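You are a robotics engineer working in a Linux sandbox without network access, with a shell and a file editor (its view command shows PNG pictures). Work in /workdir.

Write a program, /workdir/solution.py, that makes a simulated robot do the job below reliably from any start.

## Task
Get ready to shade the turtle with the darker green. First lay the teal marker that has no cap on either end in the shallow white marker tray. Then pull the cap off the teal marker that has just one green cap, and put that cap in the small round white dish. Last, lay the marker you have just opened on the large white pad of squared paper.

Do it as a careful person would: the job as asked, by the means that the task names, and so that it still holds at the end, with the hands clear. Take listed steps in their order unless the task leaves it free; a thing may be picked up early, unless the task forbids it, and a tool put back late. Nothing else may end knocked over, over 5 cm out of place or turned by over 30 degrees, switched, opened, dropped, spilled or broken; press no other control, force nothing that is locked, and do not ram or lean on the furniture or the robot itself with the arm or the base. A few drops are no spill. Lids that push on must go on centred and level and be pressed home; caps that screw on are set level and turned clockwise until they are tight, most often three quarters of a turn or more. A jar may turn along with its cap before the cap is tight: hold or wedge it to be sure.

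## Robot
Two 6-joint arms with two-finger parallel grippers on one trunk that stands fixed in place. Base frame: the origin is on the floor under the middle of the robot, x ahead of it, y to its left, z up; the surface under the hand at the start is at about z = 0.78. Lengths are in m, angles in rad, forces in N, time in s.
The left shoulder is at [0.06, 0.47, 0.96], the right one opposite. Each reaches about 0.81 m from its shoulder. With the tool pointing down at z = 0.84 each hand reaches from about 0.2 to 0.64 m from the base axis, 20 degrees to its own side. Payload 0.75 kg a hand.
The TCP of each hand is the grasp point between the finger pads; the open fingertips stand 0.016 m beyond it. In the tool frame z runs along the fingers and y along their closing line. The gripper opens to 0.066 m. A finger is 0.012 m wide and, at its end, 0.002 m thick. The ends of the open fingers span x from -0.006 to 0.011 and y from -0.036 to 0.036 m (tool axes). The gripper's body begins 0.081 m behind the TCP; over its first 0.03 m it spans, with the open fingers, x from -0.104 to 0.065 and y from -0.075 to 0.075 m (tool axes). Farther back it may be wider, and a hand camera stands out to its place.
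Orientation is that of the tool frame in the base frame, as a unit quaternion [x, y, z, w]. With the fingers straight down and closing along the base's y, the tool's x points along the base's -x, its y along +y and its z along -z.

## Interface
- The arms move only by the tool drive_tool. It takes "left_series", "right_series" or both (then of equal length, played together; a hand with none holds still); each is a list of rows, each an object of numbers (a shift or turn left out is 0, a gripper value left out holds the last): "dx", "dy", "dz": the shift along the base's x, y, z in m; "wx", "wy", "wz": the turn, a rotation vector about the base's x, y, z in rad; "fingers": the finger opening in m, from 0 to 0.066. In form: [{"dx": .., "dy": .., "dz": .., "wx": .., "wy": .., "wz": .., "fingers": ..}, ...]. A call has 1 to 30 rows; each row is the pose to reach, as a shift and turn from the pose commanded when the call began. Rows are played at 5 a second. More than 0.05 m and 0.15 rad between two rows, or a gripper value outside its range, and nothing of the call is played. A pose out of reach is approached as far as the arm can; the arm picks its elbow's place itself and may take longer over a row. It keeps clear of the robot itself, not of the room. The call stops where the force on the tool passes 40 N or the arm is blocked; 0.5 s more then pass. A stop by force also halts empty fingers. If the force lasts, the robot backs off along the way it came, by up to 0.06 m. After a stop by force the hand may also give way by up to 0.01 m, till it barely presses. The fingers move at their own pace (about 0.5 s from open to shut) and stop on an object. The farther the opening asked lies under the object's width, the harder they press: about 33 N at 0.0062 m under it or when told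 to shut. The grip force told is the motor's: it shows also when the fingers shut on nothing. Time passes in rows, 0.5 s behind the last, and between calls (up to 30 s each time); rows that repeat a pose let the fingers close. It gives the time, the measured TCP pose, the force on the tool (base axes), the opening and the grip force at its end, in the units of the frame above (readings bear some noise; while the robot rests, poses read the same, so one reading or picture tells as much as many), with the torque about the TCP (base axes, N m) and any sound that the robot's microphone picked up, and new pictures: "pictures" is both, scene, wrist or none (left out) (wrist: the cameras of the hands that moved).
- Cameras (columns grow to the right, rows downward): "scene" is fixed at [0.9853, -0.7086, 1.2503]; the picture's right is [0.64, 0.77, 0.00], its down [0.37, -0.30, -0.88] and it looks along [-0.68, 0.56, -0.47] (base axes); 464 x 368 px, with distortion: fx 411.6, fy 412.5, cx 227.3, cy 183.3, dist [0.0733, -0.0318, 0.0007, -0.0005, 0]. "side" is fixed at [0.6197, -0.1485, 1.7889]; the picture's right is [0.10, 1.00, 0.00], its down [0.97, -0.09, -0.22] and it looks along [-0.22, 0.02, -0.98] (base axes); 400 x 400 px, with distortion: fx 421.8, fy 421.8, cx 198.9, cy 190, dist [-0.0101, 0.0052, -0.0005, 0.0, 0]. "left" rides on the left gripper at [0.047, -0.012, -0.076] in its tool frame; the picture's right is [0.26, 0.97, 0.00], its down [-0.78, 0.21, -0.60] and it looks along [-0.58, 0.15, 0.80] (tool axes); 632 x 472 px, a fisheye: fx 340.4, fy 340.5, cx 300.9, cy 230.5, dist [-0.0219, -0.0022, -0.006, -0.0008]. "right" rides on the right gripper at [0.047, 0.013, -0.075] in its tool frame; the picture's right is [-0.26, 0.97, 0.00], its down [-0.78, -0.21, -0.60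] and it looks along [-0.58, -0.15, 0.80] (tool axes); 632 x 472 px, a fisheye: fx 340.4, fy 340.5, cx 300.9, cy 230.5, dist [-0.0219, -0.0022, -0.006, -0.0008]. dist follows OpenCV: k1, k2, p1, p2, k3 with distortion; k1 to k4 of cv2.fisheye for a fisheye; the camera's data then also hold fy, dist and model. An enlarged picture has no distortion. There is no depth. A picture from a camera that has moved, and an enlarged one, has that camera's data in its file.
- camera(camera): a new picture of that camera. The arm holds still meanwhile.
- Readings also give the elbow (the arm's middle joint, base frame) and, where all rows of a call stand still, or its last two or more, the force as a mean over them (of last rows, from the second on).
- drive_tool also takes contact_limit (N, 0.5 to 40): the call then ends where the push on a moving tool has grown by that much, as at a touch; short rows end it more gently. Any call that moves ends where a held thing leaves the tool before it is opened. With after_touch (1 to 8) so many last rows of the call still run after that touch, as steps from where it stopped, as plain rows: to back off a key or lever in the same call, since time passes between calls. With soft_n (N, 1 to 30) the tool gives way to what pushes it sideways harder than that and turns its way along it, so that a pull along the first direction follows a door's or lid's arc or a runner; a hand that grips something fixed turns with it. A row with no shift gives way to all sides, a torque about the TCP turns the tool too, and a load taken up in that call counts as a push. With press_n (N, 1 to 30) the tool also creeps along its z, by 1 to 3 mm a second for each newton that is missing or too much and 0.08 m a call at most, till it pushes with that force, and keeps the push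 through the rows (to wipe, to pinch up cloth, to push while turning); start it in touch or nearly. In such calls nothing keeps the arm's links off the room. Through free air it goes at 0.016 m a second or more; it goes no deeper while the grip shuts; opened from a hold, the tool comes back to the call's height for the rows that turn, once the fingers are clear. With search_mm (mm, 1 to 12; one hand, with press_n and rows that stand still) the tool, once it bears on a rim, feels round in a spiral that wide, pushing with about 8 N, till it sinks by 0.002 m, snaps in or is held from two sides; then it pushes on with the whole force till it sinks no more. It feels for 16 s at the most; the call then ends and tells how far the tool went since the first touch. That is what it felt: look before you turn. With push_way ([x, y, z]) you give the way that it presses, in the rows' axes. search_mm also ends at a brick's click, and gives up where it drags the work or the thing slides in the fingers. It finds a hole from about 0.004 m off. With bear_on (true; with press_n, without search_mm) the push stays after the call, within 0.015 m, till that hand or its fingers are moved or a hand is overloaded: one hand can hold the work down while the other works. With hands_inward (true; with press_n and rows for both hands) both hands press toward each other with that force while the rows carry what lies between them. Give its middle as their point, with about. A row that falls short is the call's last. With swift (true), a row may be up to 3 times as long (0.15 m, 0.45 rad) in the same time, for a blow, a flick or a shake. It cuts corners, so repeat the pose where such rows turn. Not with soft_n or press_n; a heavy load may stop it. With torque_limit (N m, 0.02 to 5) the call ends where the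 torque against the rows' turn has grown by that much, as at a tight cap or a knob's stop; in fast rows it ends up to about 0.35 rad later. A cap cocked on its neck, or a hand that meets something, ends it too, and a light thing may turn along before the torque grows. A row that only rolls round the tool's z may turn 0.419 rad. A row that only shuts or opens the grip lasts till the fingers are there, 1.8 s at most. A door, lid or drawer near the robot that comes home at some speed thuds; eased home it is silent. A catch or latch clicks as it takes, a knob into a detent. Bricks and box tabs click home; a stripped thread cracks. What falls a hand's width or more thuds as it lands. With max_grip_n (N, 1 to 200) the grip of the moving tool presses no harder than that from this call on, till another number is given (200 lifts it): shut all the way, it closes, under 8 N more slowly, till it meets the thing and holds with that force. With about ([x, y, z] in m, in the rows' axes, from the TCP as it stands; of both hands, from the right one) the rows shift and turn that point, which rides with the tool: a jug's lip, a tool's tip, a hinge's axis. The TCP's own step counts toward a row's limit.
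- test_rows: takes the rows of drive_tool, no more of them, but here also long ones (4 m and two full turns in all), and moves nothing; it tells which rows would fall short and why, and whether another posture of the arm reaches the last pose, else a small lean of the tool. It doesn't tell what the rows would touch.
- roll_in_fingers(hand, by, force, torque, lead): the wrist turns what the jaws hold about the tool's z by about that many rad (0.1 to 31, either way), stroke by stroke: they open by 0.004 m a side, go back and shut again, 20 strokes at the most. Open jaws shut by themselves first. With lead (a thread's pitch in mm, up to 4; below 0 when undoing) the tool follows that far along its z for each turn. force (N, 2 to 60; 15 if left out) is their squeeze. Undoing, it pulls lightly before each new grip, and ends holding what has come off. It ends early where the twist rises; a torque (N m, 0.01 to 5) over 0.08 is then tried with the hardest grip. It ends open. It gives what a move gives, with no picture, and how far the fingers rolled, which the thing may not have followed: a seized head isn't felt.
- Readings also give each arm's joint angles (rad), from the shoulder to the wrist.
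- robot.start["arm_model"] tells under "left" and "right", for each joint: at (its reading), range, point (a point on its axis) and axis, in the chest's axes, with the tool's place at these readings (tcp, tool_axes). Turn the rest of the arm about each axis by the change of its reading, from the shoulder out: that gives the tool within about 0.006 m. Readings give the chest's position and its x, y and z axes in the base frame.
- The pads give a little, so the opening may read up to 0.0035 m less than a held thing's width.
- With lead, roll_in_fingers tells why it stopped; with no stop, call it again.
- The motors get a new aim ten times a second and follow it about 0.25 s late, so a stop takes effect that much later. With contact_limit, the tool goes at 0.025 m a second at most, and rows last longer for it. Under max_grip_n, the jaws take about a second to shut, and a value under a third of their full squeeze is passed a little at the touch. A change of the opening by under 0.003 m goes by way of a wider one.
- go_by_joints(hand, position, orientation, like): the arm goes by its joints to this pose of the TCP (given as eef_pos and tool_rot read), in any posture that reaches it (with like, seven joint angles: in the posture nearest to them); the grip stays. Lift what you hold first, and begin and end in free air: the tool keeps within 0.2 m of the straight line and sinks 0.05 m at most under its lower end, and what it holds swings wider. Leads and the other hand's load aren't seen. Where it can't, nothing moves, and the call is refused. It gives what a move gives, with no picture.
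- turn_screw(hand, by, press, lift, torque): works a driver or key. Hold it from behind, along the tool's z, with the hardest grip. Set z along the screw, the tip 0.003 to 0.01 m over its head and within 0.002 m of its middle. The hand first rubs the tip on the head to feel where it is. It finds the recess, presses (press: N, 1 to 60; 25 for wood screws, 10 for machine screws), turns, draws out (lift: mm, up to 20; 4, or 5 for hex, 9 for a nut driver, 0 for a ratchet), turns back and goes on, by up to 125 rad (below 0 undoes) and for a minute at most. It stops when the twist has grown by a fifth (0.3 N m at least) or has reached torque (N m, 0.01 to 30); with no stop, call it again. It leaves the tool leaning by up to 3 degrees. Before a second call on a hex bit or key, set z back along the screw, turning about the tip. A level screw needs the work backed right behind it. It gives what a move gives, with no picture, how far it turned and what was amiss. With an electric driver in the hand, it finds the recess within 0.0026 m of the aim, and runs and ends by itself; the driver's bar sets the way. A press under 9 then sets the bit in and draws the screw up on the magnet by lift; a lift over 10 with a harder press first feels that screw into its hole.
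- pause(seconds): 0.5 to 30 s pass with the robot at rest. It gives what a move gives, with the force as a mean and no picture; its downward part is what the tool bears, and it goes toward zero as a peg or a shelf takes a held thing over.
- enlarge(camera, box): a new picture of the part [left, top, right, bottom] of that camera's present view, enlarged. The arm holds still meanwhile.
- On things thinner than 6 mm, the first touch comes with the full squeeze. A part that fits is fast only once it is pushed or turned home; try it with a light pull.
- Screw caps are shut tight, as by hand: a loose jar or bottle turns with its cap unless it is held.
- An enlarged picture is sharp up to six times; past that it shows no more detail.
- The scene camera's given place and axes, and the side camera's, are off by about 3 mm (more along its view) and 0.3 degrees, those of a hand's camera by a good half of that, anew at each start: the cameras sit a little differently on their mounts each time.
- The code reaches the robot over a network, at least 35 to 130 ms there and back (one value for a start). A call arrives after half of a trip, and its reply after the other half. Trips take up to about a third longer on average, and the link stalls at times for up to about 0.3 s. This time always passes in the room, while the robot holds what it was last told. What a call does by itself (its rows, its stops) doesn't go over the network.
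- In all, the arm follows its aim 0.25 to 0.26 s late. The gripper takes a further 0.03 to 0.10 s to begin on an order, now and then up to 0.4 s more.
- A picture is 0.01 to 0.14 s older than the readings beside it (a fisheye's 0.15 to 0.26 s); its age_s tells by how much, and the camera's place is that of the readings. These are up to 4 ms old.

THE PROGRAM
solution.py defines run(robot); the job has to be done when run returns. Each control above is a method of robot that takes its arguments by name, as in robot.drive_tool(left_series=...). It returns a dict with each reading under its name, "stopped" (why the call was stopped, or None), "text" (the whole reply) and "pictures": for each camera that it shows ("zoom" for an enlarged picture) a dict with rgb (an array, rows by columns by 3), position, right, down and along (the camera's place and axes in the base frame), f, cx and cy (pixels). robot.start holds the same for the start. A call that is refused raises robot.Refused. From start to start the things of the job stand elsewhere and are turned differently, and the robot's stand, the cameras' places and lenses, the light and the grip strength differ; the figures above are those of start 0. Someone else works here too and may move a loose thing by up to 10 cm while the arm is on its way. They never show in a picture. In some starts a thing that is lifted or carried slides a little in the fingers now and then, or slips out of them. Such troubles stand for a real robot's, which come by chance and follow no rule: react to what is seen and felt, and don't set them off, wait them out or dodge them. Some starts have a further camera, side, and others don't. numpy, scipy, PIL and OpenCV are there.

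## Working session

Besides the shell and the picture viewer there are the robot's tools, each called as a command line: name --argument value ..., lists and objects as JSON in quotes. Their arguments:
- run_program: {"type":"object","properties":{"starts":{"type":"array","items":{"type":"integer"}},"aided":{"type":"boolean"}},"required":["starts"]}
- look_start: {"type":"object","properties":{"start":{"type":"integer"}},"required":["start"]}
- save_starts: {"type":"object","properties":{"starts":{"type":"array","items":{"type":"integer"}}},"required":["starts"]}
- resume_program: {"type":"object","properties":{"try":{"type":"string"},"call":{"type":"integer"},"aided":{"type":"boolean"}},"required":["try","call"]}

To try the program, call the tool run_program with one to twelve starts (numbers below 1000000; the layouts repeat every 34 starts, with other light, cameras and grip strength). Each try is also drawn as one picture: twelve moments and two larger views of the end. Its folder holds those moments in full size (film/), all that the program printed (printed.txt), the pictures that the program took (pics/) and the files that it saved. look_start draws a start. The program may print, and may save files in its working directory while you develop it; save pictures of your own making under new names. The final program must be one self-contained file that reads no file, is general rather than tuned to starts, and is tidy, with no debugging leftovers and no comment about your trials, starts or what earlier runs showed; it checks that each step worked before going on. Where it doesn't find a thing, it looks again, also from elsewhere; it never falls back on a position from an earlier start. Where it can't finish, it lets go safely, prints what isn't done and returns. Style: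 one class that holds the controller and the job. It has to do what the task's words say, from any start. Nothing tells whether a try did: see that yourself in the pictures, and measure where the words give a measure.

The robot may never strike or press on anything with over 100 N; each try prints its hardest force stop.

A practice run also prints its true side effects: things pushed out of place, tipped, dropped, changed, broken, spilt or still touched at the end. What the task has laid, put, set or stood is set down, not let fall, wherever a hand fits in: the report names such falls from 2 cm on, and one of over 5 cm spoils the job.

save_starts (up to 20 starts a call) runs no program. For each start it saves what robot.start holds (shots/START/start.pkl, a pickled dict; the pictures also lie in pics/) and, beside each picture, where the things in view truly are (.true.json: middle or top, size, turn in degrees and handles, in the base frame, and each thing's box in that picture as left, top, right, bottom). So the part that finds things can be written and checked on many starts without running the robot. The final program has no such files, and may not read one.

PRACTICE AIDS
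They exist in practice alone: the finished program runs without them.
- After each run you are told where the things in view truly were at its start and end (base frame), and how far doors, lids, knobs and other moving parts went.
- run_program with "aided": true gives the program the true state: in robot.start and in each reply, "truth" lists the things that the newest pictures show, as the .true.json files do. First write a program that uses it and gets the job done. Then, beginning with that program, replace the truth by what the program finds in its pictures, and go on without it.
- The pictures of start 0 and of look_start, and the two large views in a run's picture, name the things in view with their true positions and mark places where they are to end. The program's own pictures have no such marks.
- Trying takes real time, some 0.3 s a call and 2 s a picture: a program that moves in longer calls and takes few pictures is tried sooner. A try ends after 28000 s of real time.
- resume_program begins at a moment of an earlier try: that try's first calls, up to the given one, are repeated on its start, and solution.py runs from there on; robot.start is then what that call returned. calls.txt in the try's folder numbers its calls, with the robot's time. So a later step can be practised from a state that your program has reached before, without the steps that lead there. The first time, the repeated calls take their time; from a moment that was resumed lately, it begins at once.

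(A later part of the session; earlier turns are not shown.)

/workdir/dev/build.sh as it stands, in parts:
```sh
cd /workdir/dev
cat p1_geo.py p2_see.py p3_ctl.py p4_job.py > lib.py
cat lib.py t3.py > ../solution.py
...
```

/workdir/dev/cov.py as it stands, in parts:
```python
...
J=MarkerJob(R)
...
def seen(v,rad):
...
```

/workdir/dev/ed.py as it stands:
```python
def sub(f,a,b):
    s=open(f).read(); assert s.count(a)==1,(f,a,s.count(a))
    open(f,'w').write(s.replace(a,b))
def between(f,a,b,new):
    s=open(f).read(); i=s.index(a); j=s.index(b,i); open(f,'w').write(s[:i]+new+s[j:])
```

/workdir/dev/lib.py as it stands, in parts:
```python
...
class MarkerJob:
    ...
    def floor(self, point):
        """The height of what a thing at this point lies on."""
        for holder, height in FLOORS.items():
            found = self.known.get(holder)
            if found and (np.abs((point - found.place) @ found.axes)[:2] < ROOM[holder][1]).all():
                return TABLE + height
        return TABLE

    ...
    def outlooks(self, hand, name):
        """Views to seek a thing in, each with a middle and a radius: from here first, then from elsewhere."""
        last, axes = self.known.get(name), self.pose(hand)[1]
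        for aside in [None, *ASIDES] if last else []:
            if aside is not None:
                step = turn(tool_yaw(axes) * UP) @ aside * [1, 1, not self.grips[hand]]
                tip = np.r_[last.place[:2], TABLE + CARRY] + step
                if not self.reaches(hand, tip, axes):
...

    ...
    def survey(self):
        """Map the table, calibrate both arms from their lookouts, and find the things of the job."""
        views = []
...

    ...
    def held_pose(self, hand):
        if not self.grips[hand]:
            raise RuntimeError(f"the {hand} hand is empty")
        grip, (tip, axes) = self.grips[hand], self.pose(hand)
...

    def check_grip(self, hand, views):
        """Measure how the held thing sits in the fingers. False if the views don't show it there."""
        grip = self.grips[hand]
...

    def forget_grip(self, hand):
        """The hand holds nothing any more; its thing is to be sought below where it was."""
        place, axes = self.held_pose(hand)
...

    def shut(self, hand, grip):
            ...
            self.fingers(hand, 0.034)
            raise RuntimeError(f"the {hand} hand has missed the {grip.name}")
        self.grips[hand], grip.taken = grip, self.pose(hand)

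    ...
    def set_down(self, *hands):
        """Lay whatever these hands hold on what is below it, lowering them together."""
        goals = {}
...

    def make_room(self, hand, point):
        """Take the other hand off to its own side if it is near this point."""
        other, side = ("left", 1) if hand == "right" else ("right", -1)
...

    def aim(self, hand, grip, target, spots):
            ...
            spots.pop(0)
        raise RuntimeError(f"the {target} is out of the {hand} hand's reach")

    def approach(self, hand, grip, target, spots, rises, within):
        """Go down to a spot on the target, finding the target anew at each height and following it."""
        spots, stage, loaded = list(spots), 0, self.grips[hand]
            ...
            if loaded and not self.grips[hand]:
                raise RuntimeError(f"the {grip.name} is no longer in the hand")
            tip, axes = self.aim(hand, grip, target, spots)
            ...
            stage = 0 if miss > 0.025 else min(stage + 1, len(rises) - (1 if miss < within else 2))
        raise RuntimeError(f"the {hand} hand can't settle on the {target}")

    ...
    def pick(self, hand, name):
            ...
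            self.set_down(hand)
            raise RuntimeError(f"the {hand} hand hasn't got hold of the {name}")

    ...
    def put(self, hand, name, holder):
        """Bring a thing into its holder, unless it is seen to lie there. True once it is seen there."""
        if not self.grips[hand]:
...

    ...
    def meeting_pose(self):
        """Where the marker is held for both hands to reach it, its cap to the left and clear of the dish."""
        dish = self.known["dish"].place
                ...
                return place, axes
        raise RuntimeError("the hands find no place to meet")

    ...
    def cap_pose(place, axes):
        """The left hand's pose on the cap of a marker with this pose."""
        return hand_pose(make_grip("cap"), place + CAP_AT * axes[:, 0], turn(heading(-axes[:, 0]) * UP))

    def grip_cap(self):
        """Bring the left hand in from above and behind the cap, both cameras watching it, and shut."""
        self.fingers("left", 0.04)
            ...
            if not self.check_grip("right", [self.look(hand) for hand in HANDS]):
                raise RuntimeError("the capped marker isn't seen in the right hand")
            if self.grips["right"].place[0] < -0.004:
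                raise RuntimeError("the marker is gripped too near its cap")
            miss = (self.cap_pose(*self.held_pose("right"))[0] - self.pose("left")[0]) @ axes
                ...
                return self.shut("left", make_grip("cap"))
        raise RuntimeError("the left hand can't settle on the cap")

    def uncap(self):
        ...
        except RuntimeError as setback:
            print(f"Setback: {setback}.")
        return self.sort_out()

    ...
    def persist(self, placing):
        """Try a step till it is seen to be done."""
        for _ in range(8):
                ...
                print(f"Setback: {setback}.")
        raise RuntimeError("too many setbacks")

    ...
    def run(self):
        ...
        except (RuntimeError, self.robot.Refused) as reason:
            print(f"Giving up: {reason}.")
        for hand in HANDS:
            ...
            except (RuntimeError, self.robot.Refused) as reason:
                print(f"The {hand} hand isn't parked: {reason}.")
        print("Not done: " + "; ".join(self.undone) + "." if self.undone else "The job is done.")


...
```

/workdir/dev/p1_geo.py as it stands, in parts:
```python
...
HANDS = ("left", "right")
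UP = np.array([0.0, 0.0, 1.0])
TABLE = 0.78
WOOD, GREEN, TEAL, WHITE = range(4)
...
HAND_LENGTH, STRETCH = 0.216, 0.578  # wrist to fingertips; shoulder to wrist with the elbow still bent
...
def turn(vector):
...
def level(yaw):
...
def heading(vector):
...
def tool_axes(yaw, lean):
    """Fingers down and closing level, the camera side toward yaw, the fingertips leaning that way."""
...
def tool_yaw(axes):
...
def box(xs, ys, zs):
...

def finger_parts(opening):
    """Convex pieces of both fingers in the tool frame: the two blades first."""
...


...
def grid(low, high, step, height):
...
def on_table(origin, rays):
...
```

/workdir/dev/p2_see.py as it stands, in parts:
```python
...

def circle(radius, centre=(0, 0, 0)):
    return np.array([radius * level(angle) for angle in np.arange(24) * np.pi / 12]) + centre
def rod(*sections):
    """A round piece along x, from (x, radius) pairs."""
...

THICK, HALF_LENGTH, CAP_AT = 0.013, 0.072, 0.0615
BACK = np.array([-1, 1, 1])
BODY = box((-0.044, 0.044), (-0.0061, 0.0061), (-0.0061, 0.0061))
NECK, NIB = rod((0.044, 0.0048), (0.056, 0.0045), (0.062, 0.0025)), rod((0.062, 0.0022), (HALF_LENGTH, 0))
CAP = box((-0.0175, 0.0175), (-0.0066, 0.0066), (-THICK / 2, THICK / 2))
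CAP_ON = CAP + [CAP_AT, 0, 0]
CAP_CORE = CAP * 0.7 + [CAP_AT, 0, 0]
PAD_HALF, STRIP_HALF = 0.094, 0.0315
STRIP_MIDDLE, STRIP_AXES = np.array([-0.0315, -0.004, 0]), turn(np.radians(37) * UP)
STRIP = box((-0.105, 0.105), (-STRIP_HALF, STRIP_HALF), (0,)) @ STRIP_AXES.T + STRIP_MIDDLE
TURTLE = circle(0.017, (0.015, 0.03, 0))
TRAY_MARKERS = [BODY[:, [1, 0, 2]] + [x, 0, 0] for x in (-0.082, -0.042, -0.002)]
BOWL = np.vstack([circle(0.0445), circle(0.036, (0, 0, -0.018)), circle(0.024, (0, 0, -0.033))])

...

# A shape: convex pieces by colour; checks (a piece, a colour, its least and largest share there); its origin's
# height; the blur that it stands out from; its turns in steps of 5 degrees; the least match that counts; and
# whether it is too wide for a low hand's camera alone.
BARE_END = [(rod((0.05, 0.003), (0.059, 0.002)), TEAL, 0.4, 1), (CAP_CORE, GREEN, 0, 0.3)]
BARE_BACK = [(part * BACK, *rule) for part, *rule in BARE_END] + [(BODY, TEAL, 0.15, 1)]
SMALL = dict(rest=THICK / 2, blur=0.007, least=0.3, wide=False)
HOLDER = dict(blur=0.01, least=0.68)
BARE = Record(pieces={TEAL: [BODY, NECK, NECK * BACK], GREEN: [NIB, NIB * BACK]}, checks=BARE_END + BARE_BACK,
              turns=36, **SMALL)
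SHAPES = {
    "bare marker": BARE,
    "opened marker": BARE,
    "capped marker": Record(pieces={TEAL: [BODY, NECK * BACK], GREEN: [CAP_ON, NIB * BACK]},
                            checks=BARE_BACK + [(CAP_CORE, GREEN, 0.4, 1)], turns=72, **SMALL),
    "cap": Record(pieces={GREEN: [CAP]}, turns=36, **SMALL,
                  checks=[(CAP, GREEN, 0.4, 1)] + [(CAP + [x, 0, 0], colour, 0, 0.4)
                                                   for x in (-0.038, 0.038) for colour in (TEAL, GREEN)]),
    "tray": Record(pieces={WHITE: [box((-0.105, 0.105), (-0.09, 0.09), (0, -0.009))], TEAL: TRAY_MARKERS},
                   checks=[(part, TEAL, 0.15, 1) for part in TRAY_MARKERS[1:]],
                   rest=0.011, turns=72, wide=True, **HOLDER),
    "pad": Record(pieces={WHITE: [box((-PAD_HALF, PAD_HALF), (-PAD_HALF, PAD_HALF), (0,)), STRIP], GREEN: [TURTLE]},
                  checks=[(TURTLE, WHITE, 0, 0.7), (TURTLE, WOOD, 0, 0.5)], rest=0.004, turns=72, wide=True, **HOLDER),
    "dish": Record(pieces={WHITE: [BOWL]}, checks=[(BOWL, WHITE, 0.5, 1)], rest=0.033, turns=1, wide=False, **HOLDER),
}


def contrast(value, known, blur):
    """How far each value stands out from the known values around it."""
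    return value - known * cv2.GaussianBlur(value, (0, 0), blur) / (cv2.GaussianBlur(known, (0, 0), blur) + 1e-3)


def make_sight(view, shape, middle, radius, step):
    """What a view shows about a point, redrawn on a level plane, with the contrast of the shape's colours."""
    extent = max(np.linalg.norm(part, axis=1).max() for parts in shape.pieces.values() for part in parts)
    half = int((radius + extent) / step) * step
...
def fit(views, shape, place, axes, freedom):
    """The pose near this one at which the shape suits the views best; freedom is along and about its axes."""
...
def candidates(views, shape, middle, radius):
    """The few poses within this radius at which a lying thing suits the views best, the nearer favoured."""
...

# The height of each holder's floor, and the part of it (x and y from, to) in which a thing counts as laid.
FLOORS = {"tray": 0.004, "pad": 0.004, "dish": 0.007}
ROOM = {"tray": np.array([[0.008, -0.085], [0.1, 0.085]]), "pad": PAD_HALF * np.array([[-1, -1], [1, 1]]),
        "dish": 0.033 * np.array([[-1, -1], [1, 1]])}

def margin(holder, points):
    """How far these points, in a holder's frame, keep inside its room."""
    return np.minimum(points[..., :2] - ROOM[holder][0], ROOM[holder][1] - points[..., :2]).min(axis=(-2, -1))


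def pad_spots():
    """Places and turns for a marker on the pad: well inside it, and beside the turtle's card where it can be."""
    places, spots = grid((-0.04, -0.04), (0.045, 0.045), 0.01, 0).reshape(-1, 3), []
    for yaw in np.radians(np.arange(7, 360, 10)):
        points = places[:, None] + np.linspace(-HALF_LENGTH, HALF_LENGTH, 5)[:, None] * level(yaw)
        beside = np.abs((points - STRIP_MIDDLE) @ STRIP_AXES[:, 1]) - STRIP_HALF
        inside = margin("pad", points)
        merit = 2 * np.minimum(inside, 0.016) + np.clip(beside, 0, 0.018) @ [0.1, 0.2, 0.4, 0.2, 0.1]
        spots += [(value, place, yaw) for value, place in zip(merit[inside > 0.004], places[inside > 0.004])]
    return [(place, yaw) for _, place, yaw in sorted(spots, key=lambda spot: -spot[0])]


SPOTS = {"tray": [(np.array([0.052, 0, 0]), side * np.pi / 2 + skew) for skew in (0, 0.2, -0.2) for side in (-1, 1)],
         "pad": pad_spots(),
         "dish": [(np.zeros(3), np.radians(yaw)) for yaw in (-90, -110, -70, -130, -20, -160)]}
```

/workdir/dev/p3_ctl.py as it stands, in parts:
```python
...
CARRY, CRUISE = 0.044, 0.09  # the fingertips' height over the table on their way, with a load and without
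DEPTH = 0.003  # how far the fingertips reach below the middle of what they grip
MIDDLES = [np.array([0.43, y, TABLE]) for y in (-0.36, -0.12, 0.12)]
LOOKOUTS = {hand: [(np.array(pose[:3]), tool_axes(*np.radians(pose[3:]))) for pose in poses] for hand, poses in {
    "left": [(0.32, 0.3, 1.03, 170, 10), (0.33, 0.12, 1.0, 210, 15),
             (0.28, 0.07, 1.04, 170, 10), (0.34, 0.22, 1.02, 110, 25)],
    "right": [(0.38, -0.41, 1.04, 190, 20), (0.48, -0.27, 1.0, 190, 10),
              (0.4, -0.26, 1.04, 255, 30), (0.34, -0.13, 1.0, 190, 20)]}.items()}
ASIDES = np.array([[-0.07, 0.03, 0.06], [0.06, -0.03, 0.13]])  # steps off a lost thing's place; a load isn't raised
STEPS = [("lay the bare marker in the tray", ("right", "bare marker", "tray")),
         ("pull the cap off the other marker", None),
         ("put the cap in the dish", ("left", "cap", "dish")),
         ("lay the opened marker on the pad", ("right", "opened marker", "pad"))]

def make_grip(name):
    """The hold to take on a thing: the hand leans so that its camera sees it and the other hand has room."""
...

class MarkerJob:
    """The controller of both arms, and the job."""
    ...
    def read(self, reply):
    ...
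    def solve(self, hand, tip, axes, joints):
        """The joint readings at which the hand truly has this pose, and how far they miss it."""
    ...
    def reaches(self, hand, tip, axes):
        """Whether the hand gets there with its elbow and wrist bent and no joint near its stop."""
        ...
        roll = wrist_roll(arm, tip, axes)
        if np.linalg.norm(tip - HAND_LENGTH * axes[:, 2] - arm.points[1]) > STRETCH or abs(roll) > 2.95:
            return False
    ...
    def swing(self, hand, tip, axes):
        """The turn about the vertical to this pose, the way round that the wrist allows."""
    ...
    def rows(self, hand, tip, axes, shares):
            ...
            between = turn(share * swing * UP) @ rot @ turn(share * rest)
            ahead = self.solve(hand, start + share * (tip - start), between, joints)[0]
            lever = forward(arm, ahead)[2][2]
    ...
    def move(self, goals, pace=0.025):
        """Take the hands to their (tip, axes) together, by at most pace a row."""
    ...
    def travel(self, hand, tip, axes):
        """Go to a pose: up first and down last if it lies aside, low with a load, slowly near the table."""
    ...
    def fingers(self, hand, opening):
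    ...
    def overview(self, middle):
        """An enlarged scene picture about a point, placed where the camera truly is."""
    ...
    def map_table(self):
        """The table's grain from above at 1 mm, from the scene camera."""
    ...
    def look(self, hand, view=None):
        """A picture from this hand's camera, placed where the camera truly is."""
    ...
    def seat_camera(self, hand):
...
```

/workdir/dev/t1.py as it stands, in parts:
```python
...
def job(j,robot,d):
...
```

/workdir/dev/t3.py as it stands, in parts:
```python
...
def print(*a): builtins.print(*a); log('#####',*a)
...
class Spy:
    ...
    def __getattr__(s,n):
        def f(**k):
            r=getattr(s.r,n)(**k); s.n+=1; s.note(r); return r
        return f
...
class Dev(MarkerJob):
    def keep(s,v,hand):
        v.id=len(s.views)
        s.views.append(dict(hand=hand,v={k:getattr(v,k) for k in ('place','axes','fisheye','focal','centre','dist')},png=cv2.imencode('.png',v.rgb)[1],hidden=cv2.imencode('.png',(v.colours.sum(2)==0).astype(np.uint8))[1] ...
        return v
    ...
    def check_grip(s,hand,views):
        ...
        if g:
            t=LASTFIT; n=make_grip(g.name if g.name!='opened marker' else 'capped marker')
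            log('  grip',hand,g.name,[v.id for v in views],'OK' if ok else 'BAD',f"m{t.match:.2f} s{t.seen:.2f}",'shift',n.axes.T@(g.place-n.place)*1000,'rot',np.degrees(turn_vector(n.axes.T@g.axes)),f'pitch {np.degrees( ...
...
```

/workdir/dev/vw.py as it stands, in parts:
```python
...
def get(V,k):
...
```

View /tmp/a.png

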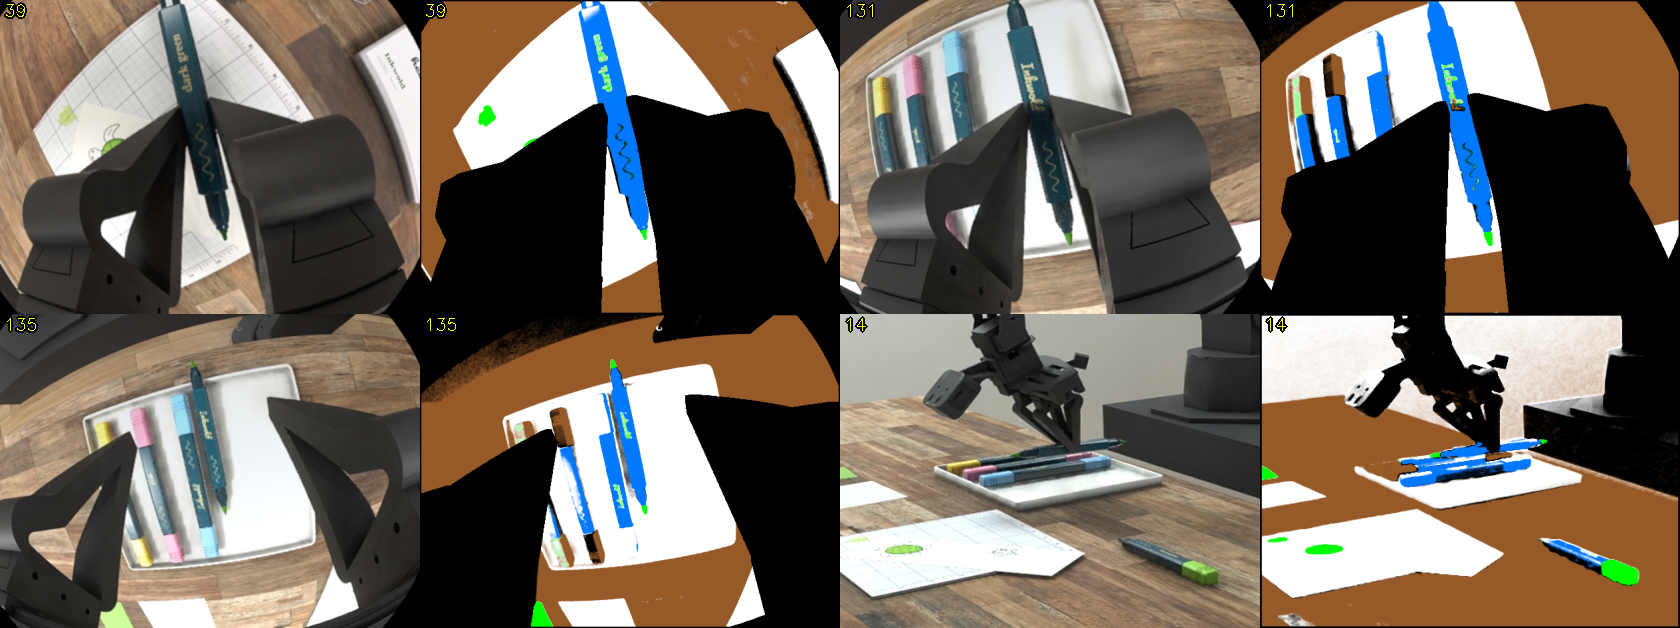

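```bash
cd /workdir/dev && python3 - <<'EOF'
from ed import *
# ---- geometry
sub('p1_geo.py','''def finger_parts(opening):''','''def wrist_offset(arm, tip, axes):
    """From the shoulder to the wrist of a hand at this pose."""
    return tip - HAND_LENGTH * axes[:, 2] - arm.points[1]


def draw_in(arm, tip, axes):
    """This point, moved level toward the shoulder as far as it takes to keep the elbow bent."""
    offset = wrist_offset(arm, tip, axes)
    excess = np.hypot(*offset[:2]) - np.sqrt(max(STRETCH ** 2 - offset[2] ** 2, 0))
    return tip - max(excess, 0) * level(heading(offset))


def finger_parts(opening):''')
# ---- shapes
between('p2_see.py','# A shape: convex','def contrast','''# A shape: convex pieces by colour; checks (a piece, a colour, its least and largest share there); its origin's
# height; the blur that it stands out from; its turns in steps of 5 degrees; the least match that counts;
# whether it is too wide for a low hand's camera alone; and the discs (x, y, radius) in which it bars a finger.
BARE_END = [(rod((0.05, 0.003), (0.059, 0.002)), WOOD, 0, 0.5), (CAP_CORE, GREEN, 0, 0.35)]
BARE_BACK = [(part * BACK, *rule) for part, *rule in BARE_END] + [(BODY, TEAL, 0.15, 1)]
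SMALL = dict(rest=THICK / 2, blur=0.007, least=0.3, wide=False)
BARE = Record(pieces={TEAL: [BODY, NECK, NECK * BACK], GREEN: [NIB, NIB * BACK]},
              checks=BARE_END + BARE_BACK, turns=36, bars=stroke((-0.065, 0), (0.065, 0)), **SMALL)
SHAPES = {
    "bare marker": BARE,
    "opened marker": BARE,
    "capped marker": Record(
        pieces={TEAL: [BODY, NECK * BACK], GREEN: [CAP_ON, NIB * BACK]},
        checks=BARE_BACK + [(CAP_CORE, GREEN, 0.4, 1)], turns=72, bars=stroke((-0.065, 0), (0.073, 0)), **SMALL),
    "cap": Record(
        pieces={GREEN: [CAP]},
        checks=[(CAP, GREEN, 0.4, 1)] + [(CAP + [x, 0, 0], colour, 0, 0.4)
                                         for x in (-0.038, 0.038) for colour in (TEAL, GREEN)],
        turns=36, bars=stroke((-0.011, 0), (0.011, 0)), **SMALL),
    "tray": Record(
        pieces={WHITE: [box((-0.105, 0.105), (-0.09, 0.09), (0, -0.009))], TEAL: TRAY_MARKERS},
        checks=[(part, TEAL, 0.3, 1) for part in TRAY_MARKERS[1:]],
        rest=0.011, blur=0.01, turns=72, least=0.5, wide=True, bars=TRAY_BARS),
    "pad": Record(
        pieces={WHITE: [box((-PAD_HALF, PAD_HALF), (-PAD_HALF, PAD_HALF), (0,)), STRIP], GREEN: [TURTLE]},
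        checks=[(TURTLE, WHITE, 0, 0.5), (TURTLE, WOOD, 0, 0.5)],
        rest=0.004, blur=0.01, turns=72, least=0.57, wide=True, bars=np.zeros((0, 3))),
    "dish": Record(
        pieces={WHITE: [BOWL]}, checks=[(BOWL, WHITE, 0.5, 1)],
        rest=0.033, blur=0.01, turns=1, least=0.68, wide=False, bars=circle(0.045, (0, 0, 0.012))),
}


''')
sub('p2_see.py','''THICK, HALF_LENGTH, CAP_AT = 0.013, 0.072, 0.0615
''','''def stroke(start, end, radius=THICK / 2):
    """Discs (x, y, radius) along a line."""
    return np.linspace([*start, radius], [*end, radius], 50)


def clearance(points, discs):
    """How far each point keeps off these discs, seen from above."""
    return (np.linalg.norm(points[..., None, :2] - discs[:, :2], axis=-1) - discs[:, 2]).min(axis=-1, initial=1)


''')
sub('p2_see.py','''def circle(radius''','''THICK, HALF_LENGTH, CAP_AT = 0.013, 0.072, 0.0615


def circle(radius''')
sub('p2_see.py','''TRAY_MARKERS = [BODY[:, [1, 0, 2]] + [x, 0, 0] for x in (-0.082, -0.042, -0.002)]
''','''TRAY_LANES = (-0.082, -0.042, -0.002)
TRAY_MARKERS = [BODY[:, [1, 0, 2]] + [x, 0, 0] for x in TRAY_LANES]
TRAY_BARS = np.vstack([stroke((x, -0.075), (x, 0.075)) for x in TRAY_LANES]
                      + [stroke((x, -0.088), (x, 0.088), 0.003) for x in (-0.103, 0.103)]
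                      + [stroke((-0.103, y), (0.103, y), 0.003) for y in (-0.088, 0.088)])
''')
between('p2_see.py','ROOM = ','def margin','''ROOM = {"tray": np.array([0.1, 0.085]), "pad": np.array([PAD_HALF, PAD_HALF]), "dish": np.array([0.033, 0.033])}


''')
sub('p2_see.py','the part of it (x and y from, to) in which','the half length and width in which')
sub('p2_see.py','''np.minimum(points[..., :2] - ROOM[holder][0], ROOM[holder][1] - points[..., :2]).min(axis=(-2, -1))''','''(ROOM[holder] - np.abs(points[..., :2])).min(axis=(-2, -1))''')
s=open('p2_see.py').read(); s=s[:s.index('def pad_spots')]+'''def pad_spots():
    """Spots for a marker on the pad: well inside it, and beside the turtle's card where it can be."""
    places, spots = grid((-0.04, -0.04), (0.045, 0.045), 0.01, 0).reshape(-1, 3), []
    for yaw in np.radians(np.arange(7, 360, 10)):
        points = places[:, None] + np.linspace(-HALF_LENGTH, HALF_LENGTH, 5)[:, None] * level(yaw)
        beside = np.abs((points - STRIP_MIDDLE) @ STRIP_AXES[:, 1]) - STRIP_HALF
        inside = margin("pad", points)
        merit = 2 * np.minimum(inside, 0.016) + np.clip(beside, 0, 0.018) @ [0.1, 0.2, 0.4, 0.2, 0.1]
        spots += [(value, place, yaw) for value, place in zip(merit[inside > 0.004], places[inside > 0.004])]
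    return spots


# A spot: its merit, and a thing's place and turn in its holder's frame.
SPOTS = {"tray": [(-0.1 * abs(skew), np.array([0.052, 0, 0]), side * np.pi / 2 + skew)
                  for skew in (0, 0.2, -0.2) for side in (-1, 1)],
         "pad": pad_spots(),
         "dish": [(0, np.zeros(3), np.radians(yaw)) for yaw in (-90, -110, -70, -130, -20, -160)]}
'''
open('p2_see.py','w').write(s)
# ---- controller
between('p3_ctl.py','def make_grip','class MarkerJob','''def make_grip(name, shift=0.0):
    """The hold to take on a thing: the hand leans so that its camera sees it and the other hand has room."""
    ahead, lean = {"capped marker": (0.008, 30), "cap": (0.0015, 22)}.get(name, (0.0, 25))
    axes = tool_axes(0, np.radians(lean)).T
    pose = dict(place=axes @ [ahead + shift, 0, DEPTH], axes=axes)
    return Record(name=name, first=Record(**pose), **pose)


def thing_pose(grip, tip, axes):
    """The pose of the gripped thing for these fingertips and tool axes."""
    return tip + axes @ grip.place, axes @ grip.axes


def hand_pose(grip, place, axes):
    """The fingertips and the tool's axes at which the gripped thing has this pose."""
    axes = axes @ grip.axes.T
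    return place - axes @ grip.place, axes


''')
sub('p3_ctl.py','np.linalg.norm(tip - HAND_LENGTH * axes[:, 2] - arm.points[1]) > STRETCH','np.linalg.norm(wrist_offset(arm, tip, axes)) > STRETCH')
sub('p3_ctl.py','''self.solve(hand, start + share * (tip - start), between, joints)[0]''','''self.solve(hand, draw_in(arm, start + share * (tip - start), between), between, joints)[0]''')
sub('p3_ctl.py','''DEPTH = 0.003 ''','''GAPE = 0.034  # the opening with which the fingers come down on a thing
DEPTH = 0.003 ''')
EOF
cat > p4_job.py <<'EOF'

    # ------------------------------------------------------------ finding

    def floor(self, point):
        """The height of what a thing at this point lies on."""
        for holder, height in FLOORS.items():
            found = self.known.get(holder)
            if found and margin(holder, (point[None] - found.place) @ found.axes) > 0:
                return TABLE + height
        return TABLE

    def obstacles(self, name):
        """The discs that the other things take up, as they were last seen."""
        return np.vstack([np.zeros((0, 3))] + [SHAPES[other].bars @ found.axes.T + found.place * [1, 1, 0]
                                               for other, found in self.known.items() if other != name and found.likely])

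    def identify(self, name, views, middle, radius):
        """Look for a thing in these views. Half seen, it counts only where it was seen before."""
        shape, last = SHAPES[name], self.known.get(name)
        middle = np.r_[middle[:2], (TABLE if name in FLOORS else self.floor(middle)) + shape.rest]
        for thing in candidates(views, shape, middle, radius):
            moved = np.linalg.norm((thing.place - last.place)[:2]) if last else 0
            spine = thing.place + np.outer([-0.03, 0, 0.03], thing.axes[:, 0])
            mistaken = moved > 0.2 or name not in FLOORS and clearance(spine, self.obstacles(name)).max() < 0
            stayed = last and last.likely and moved < 0.012
            if thing.likely and (stayed or thing.checked and thing.seen > 0.5 and not mistaken):
                if last and shape.turns == 36 and thing.axes[:, 0] @ last.axes[:, 0] < 0:
                    thing.axes = thing.axes * [-1, -1, 1]
                self.known[name] = thing
                return True
        return False

    def outlooks(self, hand, name):
        """Views to seek a thing in, each with a middle and a radius: from here first, then from elsewhere."""
        last, axes = self.known.get(name), self.pose(hand)[1]
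        for aside in [None, *ASIDES] if last else []:
            if aside is not None:
                step = turn(tool_yaw(axes) * UP) @ aside * [1, 1, not self.grips[hand]]
                tip = draw_in(self.arms[hand], np.r_[last.place[:2], TABLE + CARRY] + step, axes)
                self.make_room(hand, tip)
                self.travel(hand, tip, axes)
            view = self.look(hand)
            self.check_grip(hand, [view])
            if not SHAPES[name].wide:
                yield [view], last.place, 0.14
            yield [view, self.overview(last.place)], last.place, 0.14
        for middle in MIDDLES:
            yield [self.overview(middle)], middle, 0.3
        self.put_back(hand)
        for tip, axes in LOOKOUTS[hand]:
            self.make_room(hand, tip)
            self.travel(hand, tip, axes)
            view = self.look(hand)
            yield [view], on_table(view.place, view.axes[:, 2]), 0.33

    def locate(self, hand, *names):
        """Seek a thing, which may show as any of these, and tell as which it does."""
        for outlook in self.outlooks(hand, names[0]):
            for name in names:
                if self.identify(name, *outlook):
                    return name
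        raise RuntimeError(f"the {names[0]} is not to be seen")

    def survey(self):
        """Map the table, calibrate both arms from their lookouts, and find the things of the job."""
        views = {hand: [] for hand in HANDS}
        for poses in zip(*(LOOKOUTS[hand] for hand in HANDS)):
            self.move(dict(zip(HANDS, poses)))
            if self.table_map is None:
                self.map_table()
            for hand in HANDS:
                views[hand].append(self.look(hand) if views[hand] else self.seat_camera(hand))
        self.park("left")
        for name, hand in (("tray", "right"), ("pad", "right"), ("dish", "left"),
                           ("bare marker", "right"), ("capped marker", "right")):
            order = views[hand] if SHAPES[name].wide else views[hand][::-1]
            if not any(self.identify(name, [view], on_table(view.place, view.axes[:, 2]), 0.33) for view in order):
                self.locate(hand, name)

    # ------------------------------------------------------------ handling

    def held_pose(self, hand):
        if not self.grips[hand]:
            raise RuntimeError(f"the {hand} hand is empty")
        return thing_pose(self.grips[hand], *self.pose(hand))

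    def check_grip(self, hand, views):
        """Measure how the held thing sits in the fingers. False if the views don't show it there."""
        grip, (tip, axes) = self.grips[hand], self.pose(hand)
        if not grip:
            return False
        freedom = [0.012, 0.003, 0.004, 0, 0.08 * (grip.name != "cap"), 0.03]
        thing = fit(views, SHAPES[grip.name], *thing_pose(grip.first, tip, axes), freedom)
        if thing.likely:
            grip.place, grip.axes = axes.T @ (thing.place - tip), axes.T @ thing.axes
        return thing.likely

    def forget_grip(self, hand):
        """The hand holds nothing any more; its thing is to be sought below where it was."""
        place, axes = self.held_pose(hand)
        self.known[self.grips[hand].name] = Record(place=place, axes=turn(heading(axes[:, 0]) * UP), likely=False)
        self.grips[hand] = None

    def shut(self, hand, grip):
        self.fingers(hand, 0.0)
        if not 0.0095 < self.arms[hand].opening < 0.0165:
            self.fingers(hand, GAPE)
            raise RuntimeError(f"the {hand} hand has missed the {grip.name}")
        self.grips[hand], grip.taken = grip, self.pose(hand)
        self.known.pop(grip.name, None)

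    def let_go(self, hand):
        """Open just enough, and rise straight up."""
        self.forget_grip(hand)
        self.fingers(hand, 0.026)
        tip, axes = self.pose(hand)
        self.move({hand: (np.r_[tip[:2], TABLE + CRUISE], axes)}, 0.01)

    def set_down(self, *hands):
        """Lay whatever these hands hold on what is below it, lowering them together."""
        goals = {}
        for hand in hands:
            if self.grips[hand]:
                place, (tip, axes) = self.held_pose(hand)[0], self.pose(hand)
                goals[hand] = tip + (self.floor(place) + THICK / 2 + HOVER - place[2]) * UP, axes
        if goals:
            self.move(goals, 0.008)
        for hand in goals:
            if self.grips[hand]:
                self.let_go(hand)

    def put_back(self, hand):
        """Lay whatever the hand holds down where it was taken."""
        if self.grips[hand]:
            tip, axes = self.grips[hand].taken
            self.make_room(hand, tip)
            self.travel(hand, np.r_[tip[:2], TABLE + CARRY], axes)
            self.set_down(hand)

    def park(self, hand):
        self.put_back(hand)
        self.travel(hand, *LOOKOUTS[hand][0])

    def make_room(self, hand, point):
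        """Take the other hand off to its own side if it is near this point."""
        other, side = ("left", 1) if hand == "right" else ("right", -1)
        tip, axes = self.pose(other)
        if np.linalg.norm((tip - point)[:2]) < 0.2:
            self.travel(other, np.array([0.36, point[1] + side * 0.24, max(tip[2], TABLE + CARRY)]), axes)

    def grasp_spots(self, name):
        """Spots to grip a lying thing at: in line with it and at its middle, unless a finger has no room there."""
        found, grip = self.known[name], make_grip(name)
        discs = np.vstack([(self.obstacles(name) - found.place * [1, 1, 0]) @ found.axes, SHAPES[name].bars])
        alongs = {"cap": [0], "capped marker": [0, -0.015, -0.03]}.get(name, [0, -0.015, 0.015, -0.03, 0.03])
        blades = box((-0.006, 0.001), (-GAPE / 2 - 0.002, GAPE / 2 + 0.002), (0,)) - grip.axes.T @ grip.place
        spots = []
        for place in box(alongs, np.linspace(-0.009, 0.009, 13), (0,)):
            for way in (0,) if name == "capped marker" else (0, np.pi):
                for skew in (0, 0.15, -0.15, 0.3, -0.3, 0.45, -0.45):
                    room = min(clearance(place + blades @ turn((way + skew) * UP).T, discs).min(), 0.009)
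                    spots.append((10 * room - np.abs(place) @ [0.3, 1, 0] - 0.1 * abs(skew), place, way + skew))
        return spots

    def spot_pose(self, grip, target, spot):
        """The hand's pose for a spot on the target."""
        found = self.known[target]
        height = TABLE + FLOORS[target] + HOVER if target in FLOORS else self.floor(found.place)
        place = np.r_[(found.place + found.axes @ spot[1])[:2], height + THICK / 2]
        return hand_pose(grip, place, found.axes @ turn(spot[2] * UP))

    def rank_spots(self, hand, grip, target):
        """The spots on the target, the best first; a long stretch or swing of the arm counts against one."""
        def cost(spot):
            pose = self.spot_pose(grip, target, spot)
            stretch = np.linalg.norm(wrist_offset(self.arms[hand], *pose))
            return 0.15 * max(stretch - 0.52, 0) + 0.002 * abs(self.swing(hand, *pose)) - spot[0]

        return sorted(SPOTS[target] if target in SPOTS else self.grasp_spots(target), key=cost)

    def aim(self, hand, grip, target, spots):
        """The hand's pose for the first of these spots that it reaches; those before are dropped."""
        while spots:
            tip, axes = self.spot_pose(grip, target, spots[0])
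            if all(self.reaches(hand, tip + rise * UP, axes) for rise in (0, 0.05)):
                return tip, axes
            spots.pop(0)
        raise RuntimeError(f"the {target} is out of the {hand} hand's reach")

    def approach(self, hand, grip, target, rises):
        """Go down to a spot on the target, finding the target anew at each height and following it."""
        spots, stage, loaded = self.rank_spots(hand, grip, target), 0, self.grips[hand]
        tip, axes = self.aim(hand, grip, target, spots)
        for _ in range(8):
            self.make_room(hand, tip)
            self.travel(hand, tip + rises[stage] * UP, axes)
            before = self.known[target].place
            self.locate(hand, target)
            if loaded and not self.grips[hand]:
                raise RuntimeError(f"the {grip.name} is no longer in the hand")
            if np.linalg.norm(self.known[target].place - before) > 0.02:
                spots = self.rank_spots(hand, grip, target)
            tip, axes = self.aim(hand, grip, target, spots)
            offset = self.pose(hand)[0] - tip
            miss = np.linalg.norm(offset[:2]) + 0.05 * abs(self.swing(hand, tip, axes))
            if stage == len(rises) - 1 and miss < 0.007 and offset[2] < 0.004:
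                return
            stage = 0 if miss > 0.025 else min(stage + 1, len(rises) - (1 if miss < 0.007 else 2))
        raise RuntimeError(f"the {hand} hand can't settle on the {target}")

    def hover(self, hand, *names):
        """Look at a lying thing from above, with the fingers wide, and tell as which of these it shows."""
        grip = make_grip(names[0])
        tip, axes = self.aim(hand, grip, names[0], self.rank_spots(hand, grip, names[0]))
        self.make_room(hand, tip)
        self.travel(hand, tip + 0.1 * UP, axes)
        if self.arms[hand].opening < 0.06:
            self.fingers(hand, 0.066)
        return self.locate(hand, *names)

    def pick(self, hand, name):
        grip = make_grip(name)
        self.fingers(hand, GAPE)
        self.approach(hand, grip, name, (0.07, 0.028, 0))
        place, axes = thing_pose(grip, *self.pose(hand))
        self.shut(hand, make_grip(name, (self.known[name].place - place) @ axes[:, 0]))
        tip, axes = self.pose(hand)
        self.move({hand: (np.r_[tip[:2], TABLE + CARRY], axes)}, 0.008)
        if not self.check_grip(hand, [self.look(hand)]):
            self.set_down(hand)
            raise RuntimeError(f"the {hand} hand hasn't got hold of the {name}")

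    def lies_in(self, hand, name, holder):
        thing = self.known[name]
        if np.linalg.norm((thing.place - self.known[holder].place)[:2]) > 0.16:
            return False
        self.locate(hand, holder)
        half = (0.01 if name == "cap" else 0.066) * thing.axes[:, 0]
        found = self.known[holder]
        return margin(holder, (thing.place + [-half, half] - found.place) @ found.axes) > 0

    def put(self, hand, name, holder):
        """Bring a thing into its holder, unless it is seen to lie there. True once it is seen there."""
        if not self.grips[hand]:
            self.hover(hand, name)
            if self.lies_in(hand, name, holder):
                return True
            self.pick(hand, name)
        self.approach(hand, self.grips[hand], holder, (0.035, 0))
        self.let_go(hand)
        return False

    # ------------------------------------------------------------ pulling the cap off

    def meeting_pose(self):
        """Where the marker is held for both hands to reach it, its cap to the left and clear of the dish."""
        def room(place):
            return min(0.04, clearance(place + box((0,), (0, 0.06, 0.12), (0,)), self.obstacles("cap")).min())

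        axes = turn(np.pi / 2 * UP)
        places = box((0.38, 0.34, 0.41, 0.3), (-0.06, -0.09, -0.12), (TABLE + CARRY + DEPTH,))
        for place in sorted(places, key=room, reverse=True):
            if self.reaches("left", *self.cap_pose(place, axes)):
                return place, axes
        raise RuntimeError("the hands find no place to meet")

    @staticmethod
    def cap_pose(place, axes):
        """The left hand's pose on the cap of a marker with this pose."""
        return hand_pose(make_grip("cap"), place + CAP_AT * axes[:, 0], turn(heading(-axes[:, 0]) * UP))

    def grip_cap(self):
        """Bring the left hand in from above and behind the cap, both cameras watching it, and shut."""
        self.fingers("left", 0.04)
        for back in (0.07, 0.025, 0, 0, 0, 0):
            place, axes = self.held_pose("right")
            tip, pointing = self.cap_pose(place, axes)
            self.move({"left": (tip + back * (axes[:, 0] + UP), pointing)}, max(0.005, back / 3))
            if not self.check_grip("right", [self.look(hand) for hand in HANDS]):
                raise RuntimeError("the capped marker isn't seen in the right hand")
            if self.grips["right"].place[0] < -0.004:
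                raise RuntimeError("the marker is gripped too near its cap")
            miss = (self.cap_pose(*self.held_pose("right"))[0] - self.pose("left")[0]) @ axes
            if (np.abs(miss) < [0.005, 0.003, 0.003]).all():
                return self.shut("left", make_grip("cap"))
        raise RuntimeError("the left hand can't settle on the cap")

    def uncap(self):
        """Hold the marker in the right hand and pull its cap off with the left. True once they are seen apart."""
        self.set_down(*HANDS)
        self.park("left")
        after_pull = ["opened marker"] if "opened marker" in self.known else []
        if self.hover("right", *after_pull, "capped marker") == "opened marker":
            return True
        for name in ("opened marker", "cap"):
            self.known.pop(name, None)
        self.pick("right", "capped marker")
        self.travel("right", *hand_pose(self.grips["right"], *self.meeting_pose()))
        self.grip_cap()
        along = self.held_pose("right")[1][:, 0]
        self.grips["right"].name = "opened marker"
        self.move({hand: (self.pose(hand)[0] + way * along, self.pose(hand)[1])
                   for hand, way in (("left", 0.04), ("right", -0.02))}, 0.004)
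        views = [self.look(hand) for hand in HANDS]
        return all(self.check_grip(hand, views) for hand in HANDS)

    # ------------------------------------------------------------ the whole job

    def persist(self, placing):
        """Try a step till it is seen to be done."""
        for _ in range(7):
            try:
                if self.put(*placing) if placing else self.uncap():
                    return
            except (RuntimeError, self.robot.Refused) as setback:
                print(f"Setback: {setback}.")
        raise RuntimeError("too many setbacks")

    def run(self):
        try:
            self.survey()
            for deed, placing in STEPS:
                self.persist(placing)
                self.undone.remove(deed)
            for deed, placing in STEPS:
                if placing:
                    self.undone.append(deed)
                    self.persist(placing)
                    self.undone.remove(deed)
        except (RuntimeError, self.robot.Refused) as reason:
            print(f"Giving up: {reason}.")
        for hand in HANDS:
            try:
                self.park(hand)
            except (RuntimeError, self.robot.Refused) as reason:
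                print(f"The {hand} hand isn't parked: {reason}.")
        print("Not done: " + "; ".join(self.undone) + "." if self.undone else "The job is done.")


def run(robot):
    MarkerJob(robot).run()
EOF
python3 - <<'EOF'
from ed import *
sub('p3_ctl.py','''GAPE = 0.034 ''','''HOVER = 0.002  # how far over its floor a thing is let go
GAPE = 0.034 ''')
sub('t3.py',"r=getattr(s.r,n)(**k); s.n+=1;","assert s.n<520,'too long'\n            r=getattr(s.r,n)(**k); s.n+=1;")
sub('t3.py',"grips={h:dict(vars(g)) if g else None","grips={h:dict(vars(g),first=vars(g.first)) if g else None")
sub('t3.py',"n=make_grip(g.name if g.name!='opened marker' else 'capped marker')","n=g.first")
EOF
sh build.sh; cat > s5.py <<'EOF'
from cov import *
import time
J.known={'tray':Record(place=np.array([.33,-.37,.791]),axes=turn(np.pi/2*UP),likely=True)}
for nm,p,y in (('free',(.33,-.1),90),('beside',(.2935,-.351),-91),('rim',(.33,-.267),80),('rim2',(.33,-.262),0),('across',(.33,-.39),90)):
    J.known['bare marker']=Record(place=np.r_[p,.79],axes=turn(np.radians(y)*UP),likely=True); t=time.time()
    sp=J.rank_spots('right',make_grip('bare marker'),'bare marker'); print(nm,f'{time.time()-t:.1f}s',[(round(a*1000),(b*1000)[:2].round(1).tolist(),round(np.degrees(c))) for a,b,c in sp[:3]])
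EOF
python3 s5.py
```

```text
free 1.1s [(90, [0.0, 0.0], 0), (88, [0.0, -1.5], 0), (88, [0.0, 1.5], 0)]
beside 1.2s [(90, [0.0, 0.0], 0), (88, [0.0, -1.5], 0), (88, [0.0, 1.5], 0)]
rim 1.1s [(81, [-30.0, 0.0], 180), (81, [30.0, 0.0], 180), (81, [-30.0, 0.0], 0)]
rim2 1.1s [(90, [0.0, 0.0], 180), (88, [0.0, -1.5], 180), (88, [0.0, 1.5], 180)]
across 1.3s [(90, [0.0, 0.0], 0), (88, [0.0, -1.5], 0), (88, [0.0, 1.5], 0)]
```

```bash
cd /workdir/dev && sed -i "s/('beside',(.2935,-.351),-91)/('beside',(.2935,-.351),179)/" s5.py && python3 s5.py | sed -n 2p
```

```text
beside 1.1s [(26, [0.0, -9.0], 0), (23, [0.0, -7.5], 0), (22, [-15.0, -9.0], 0)]
```

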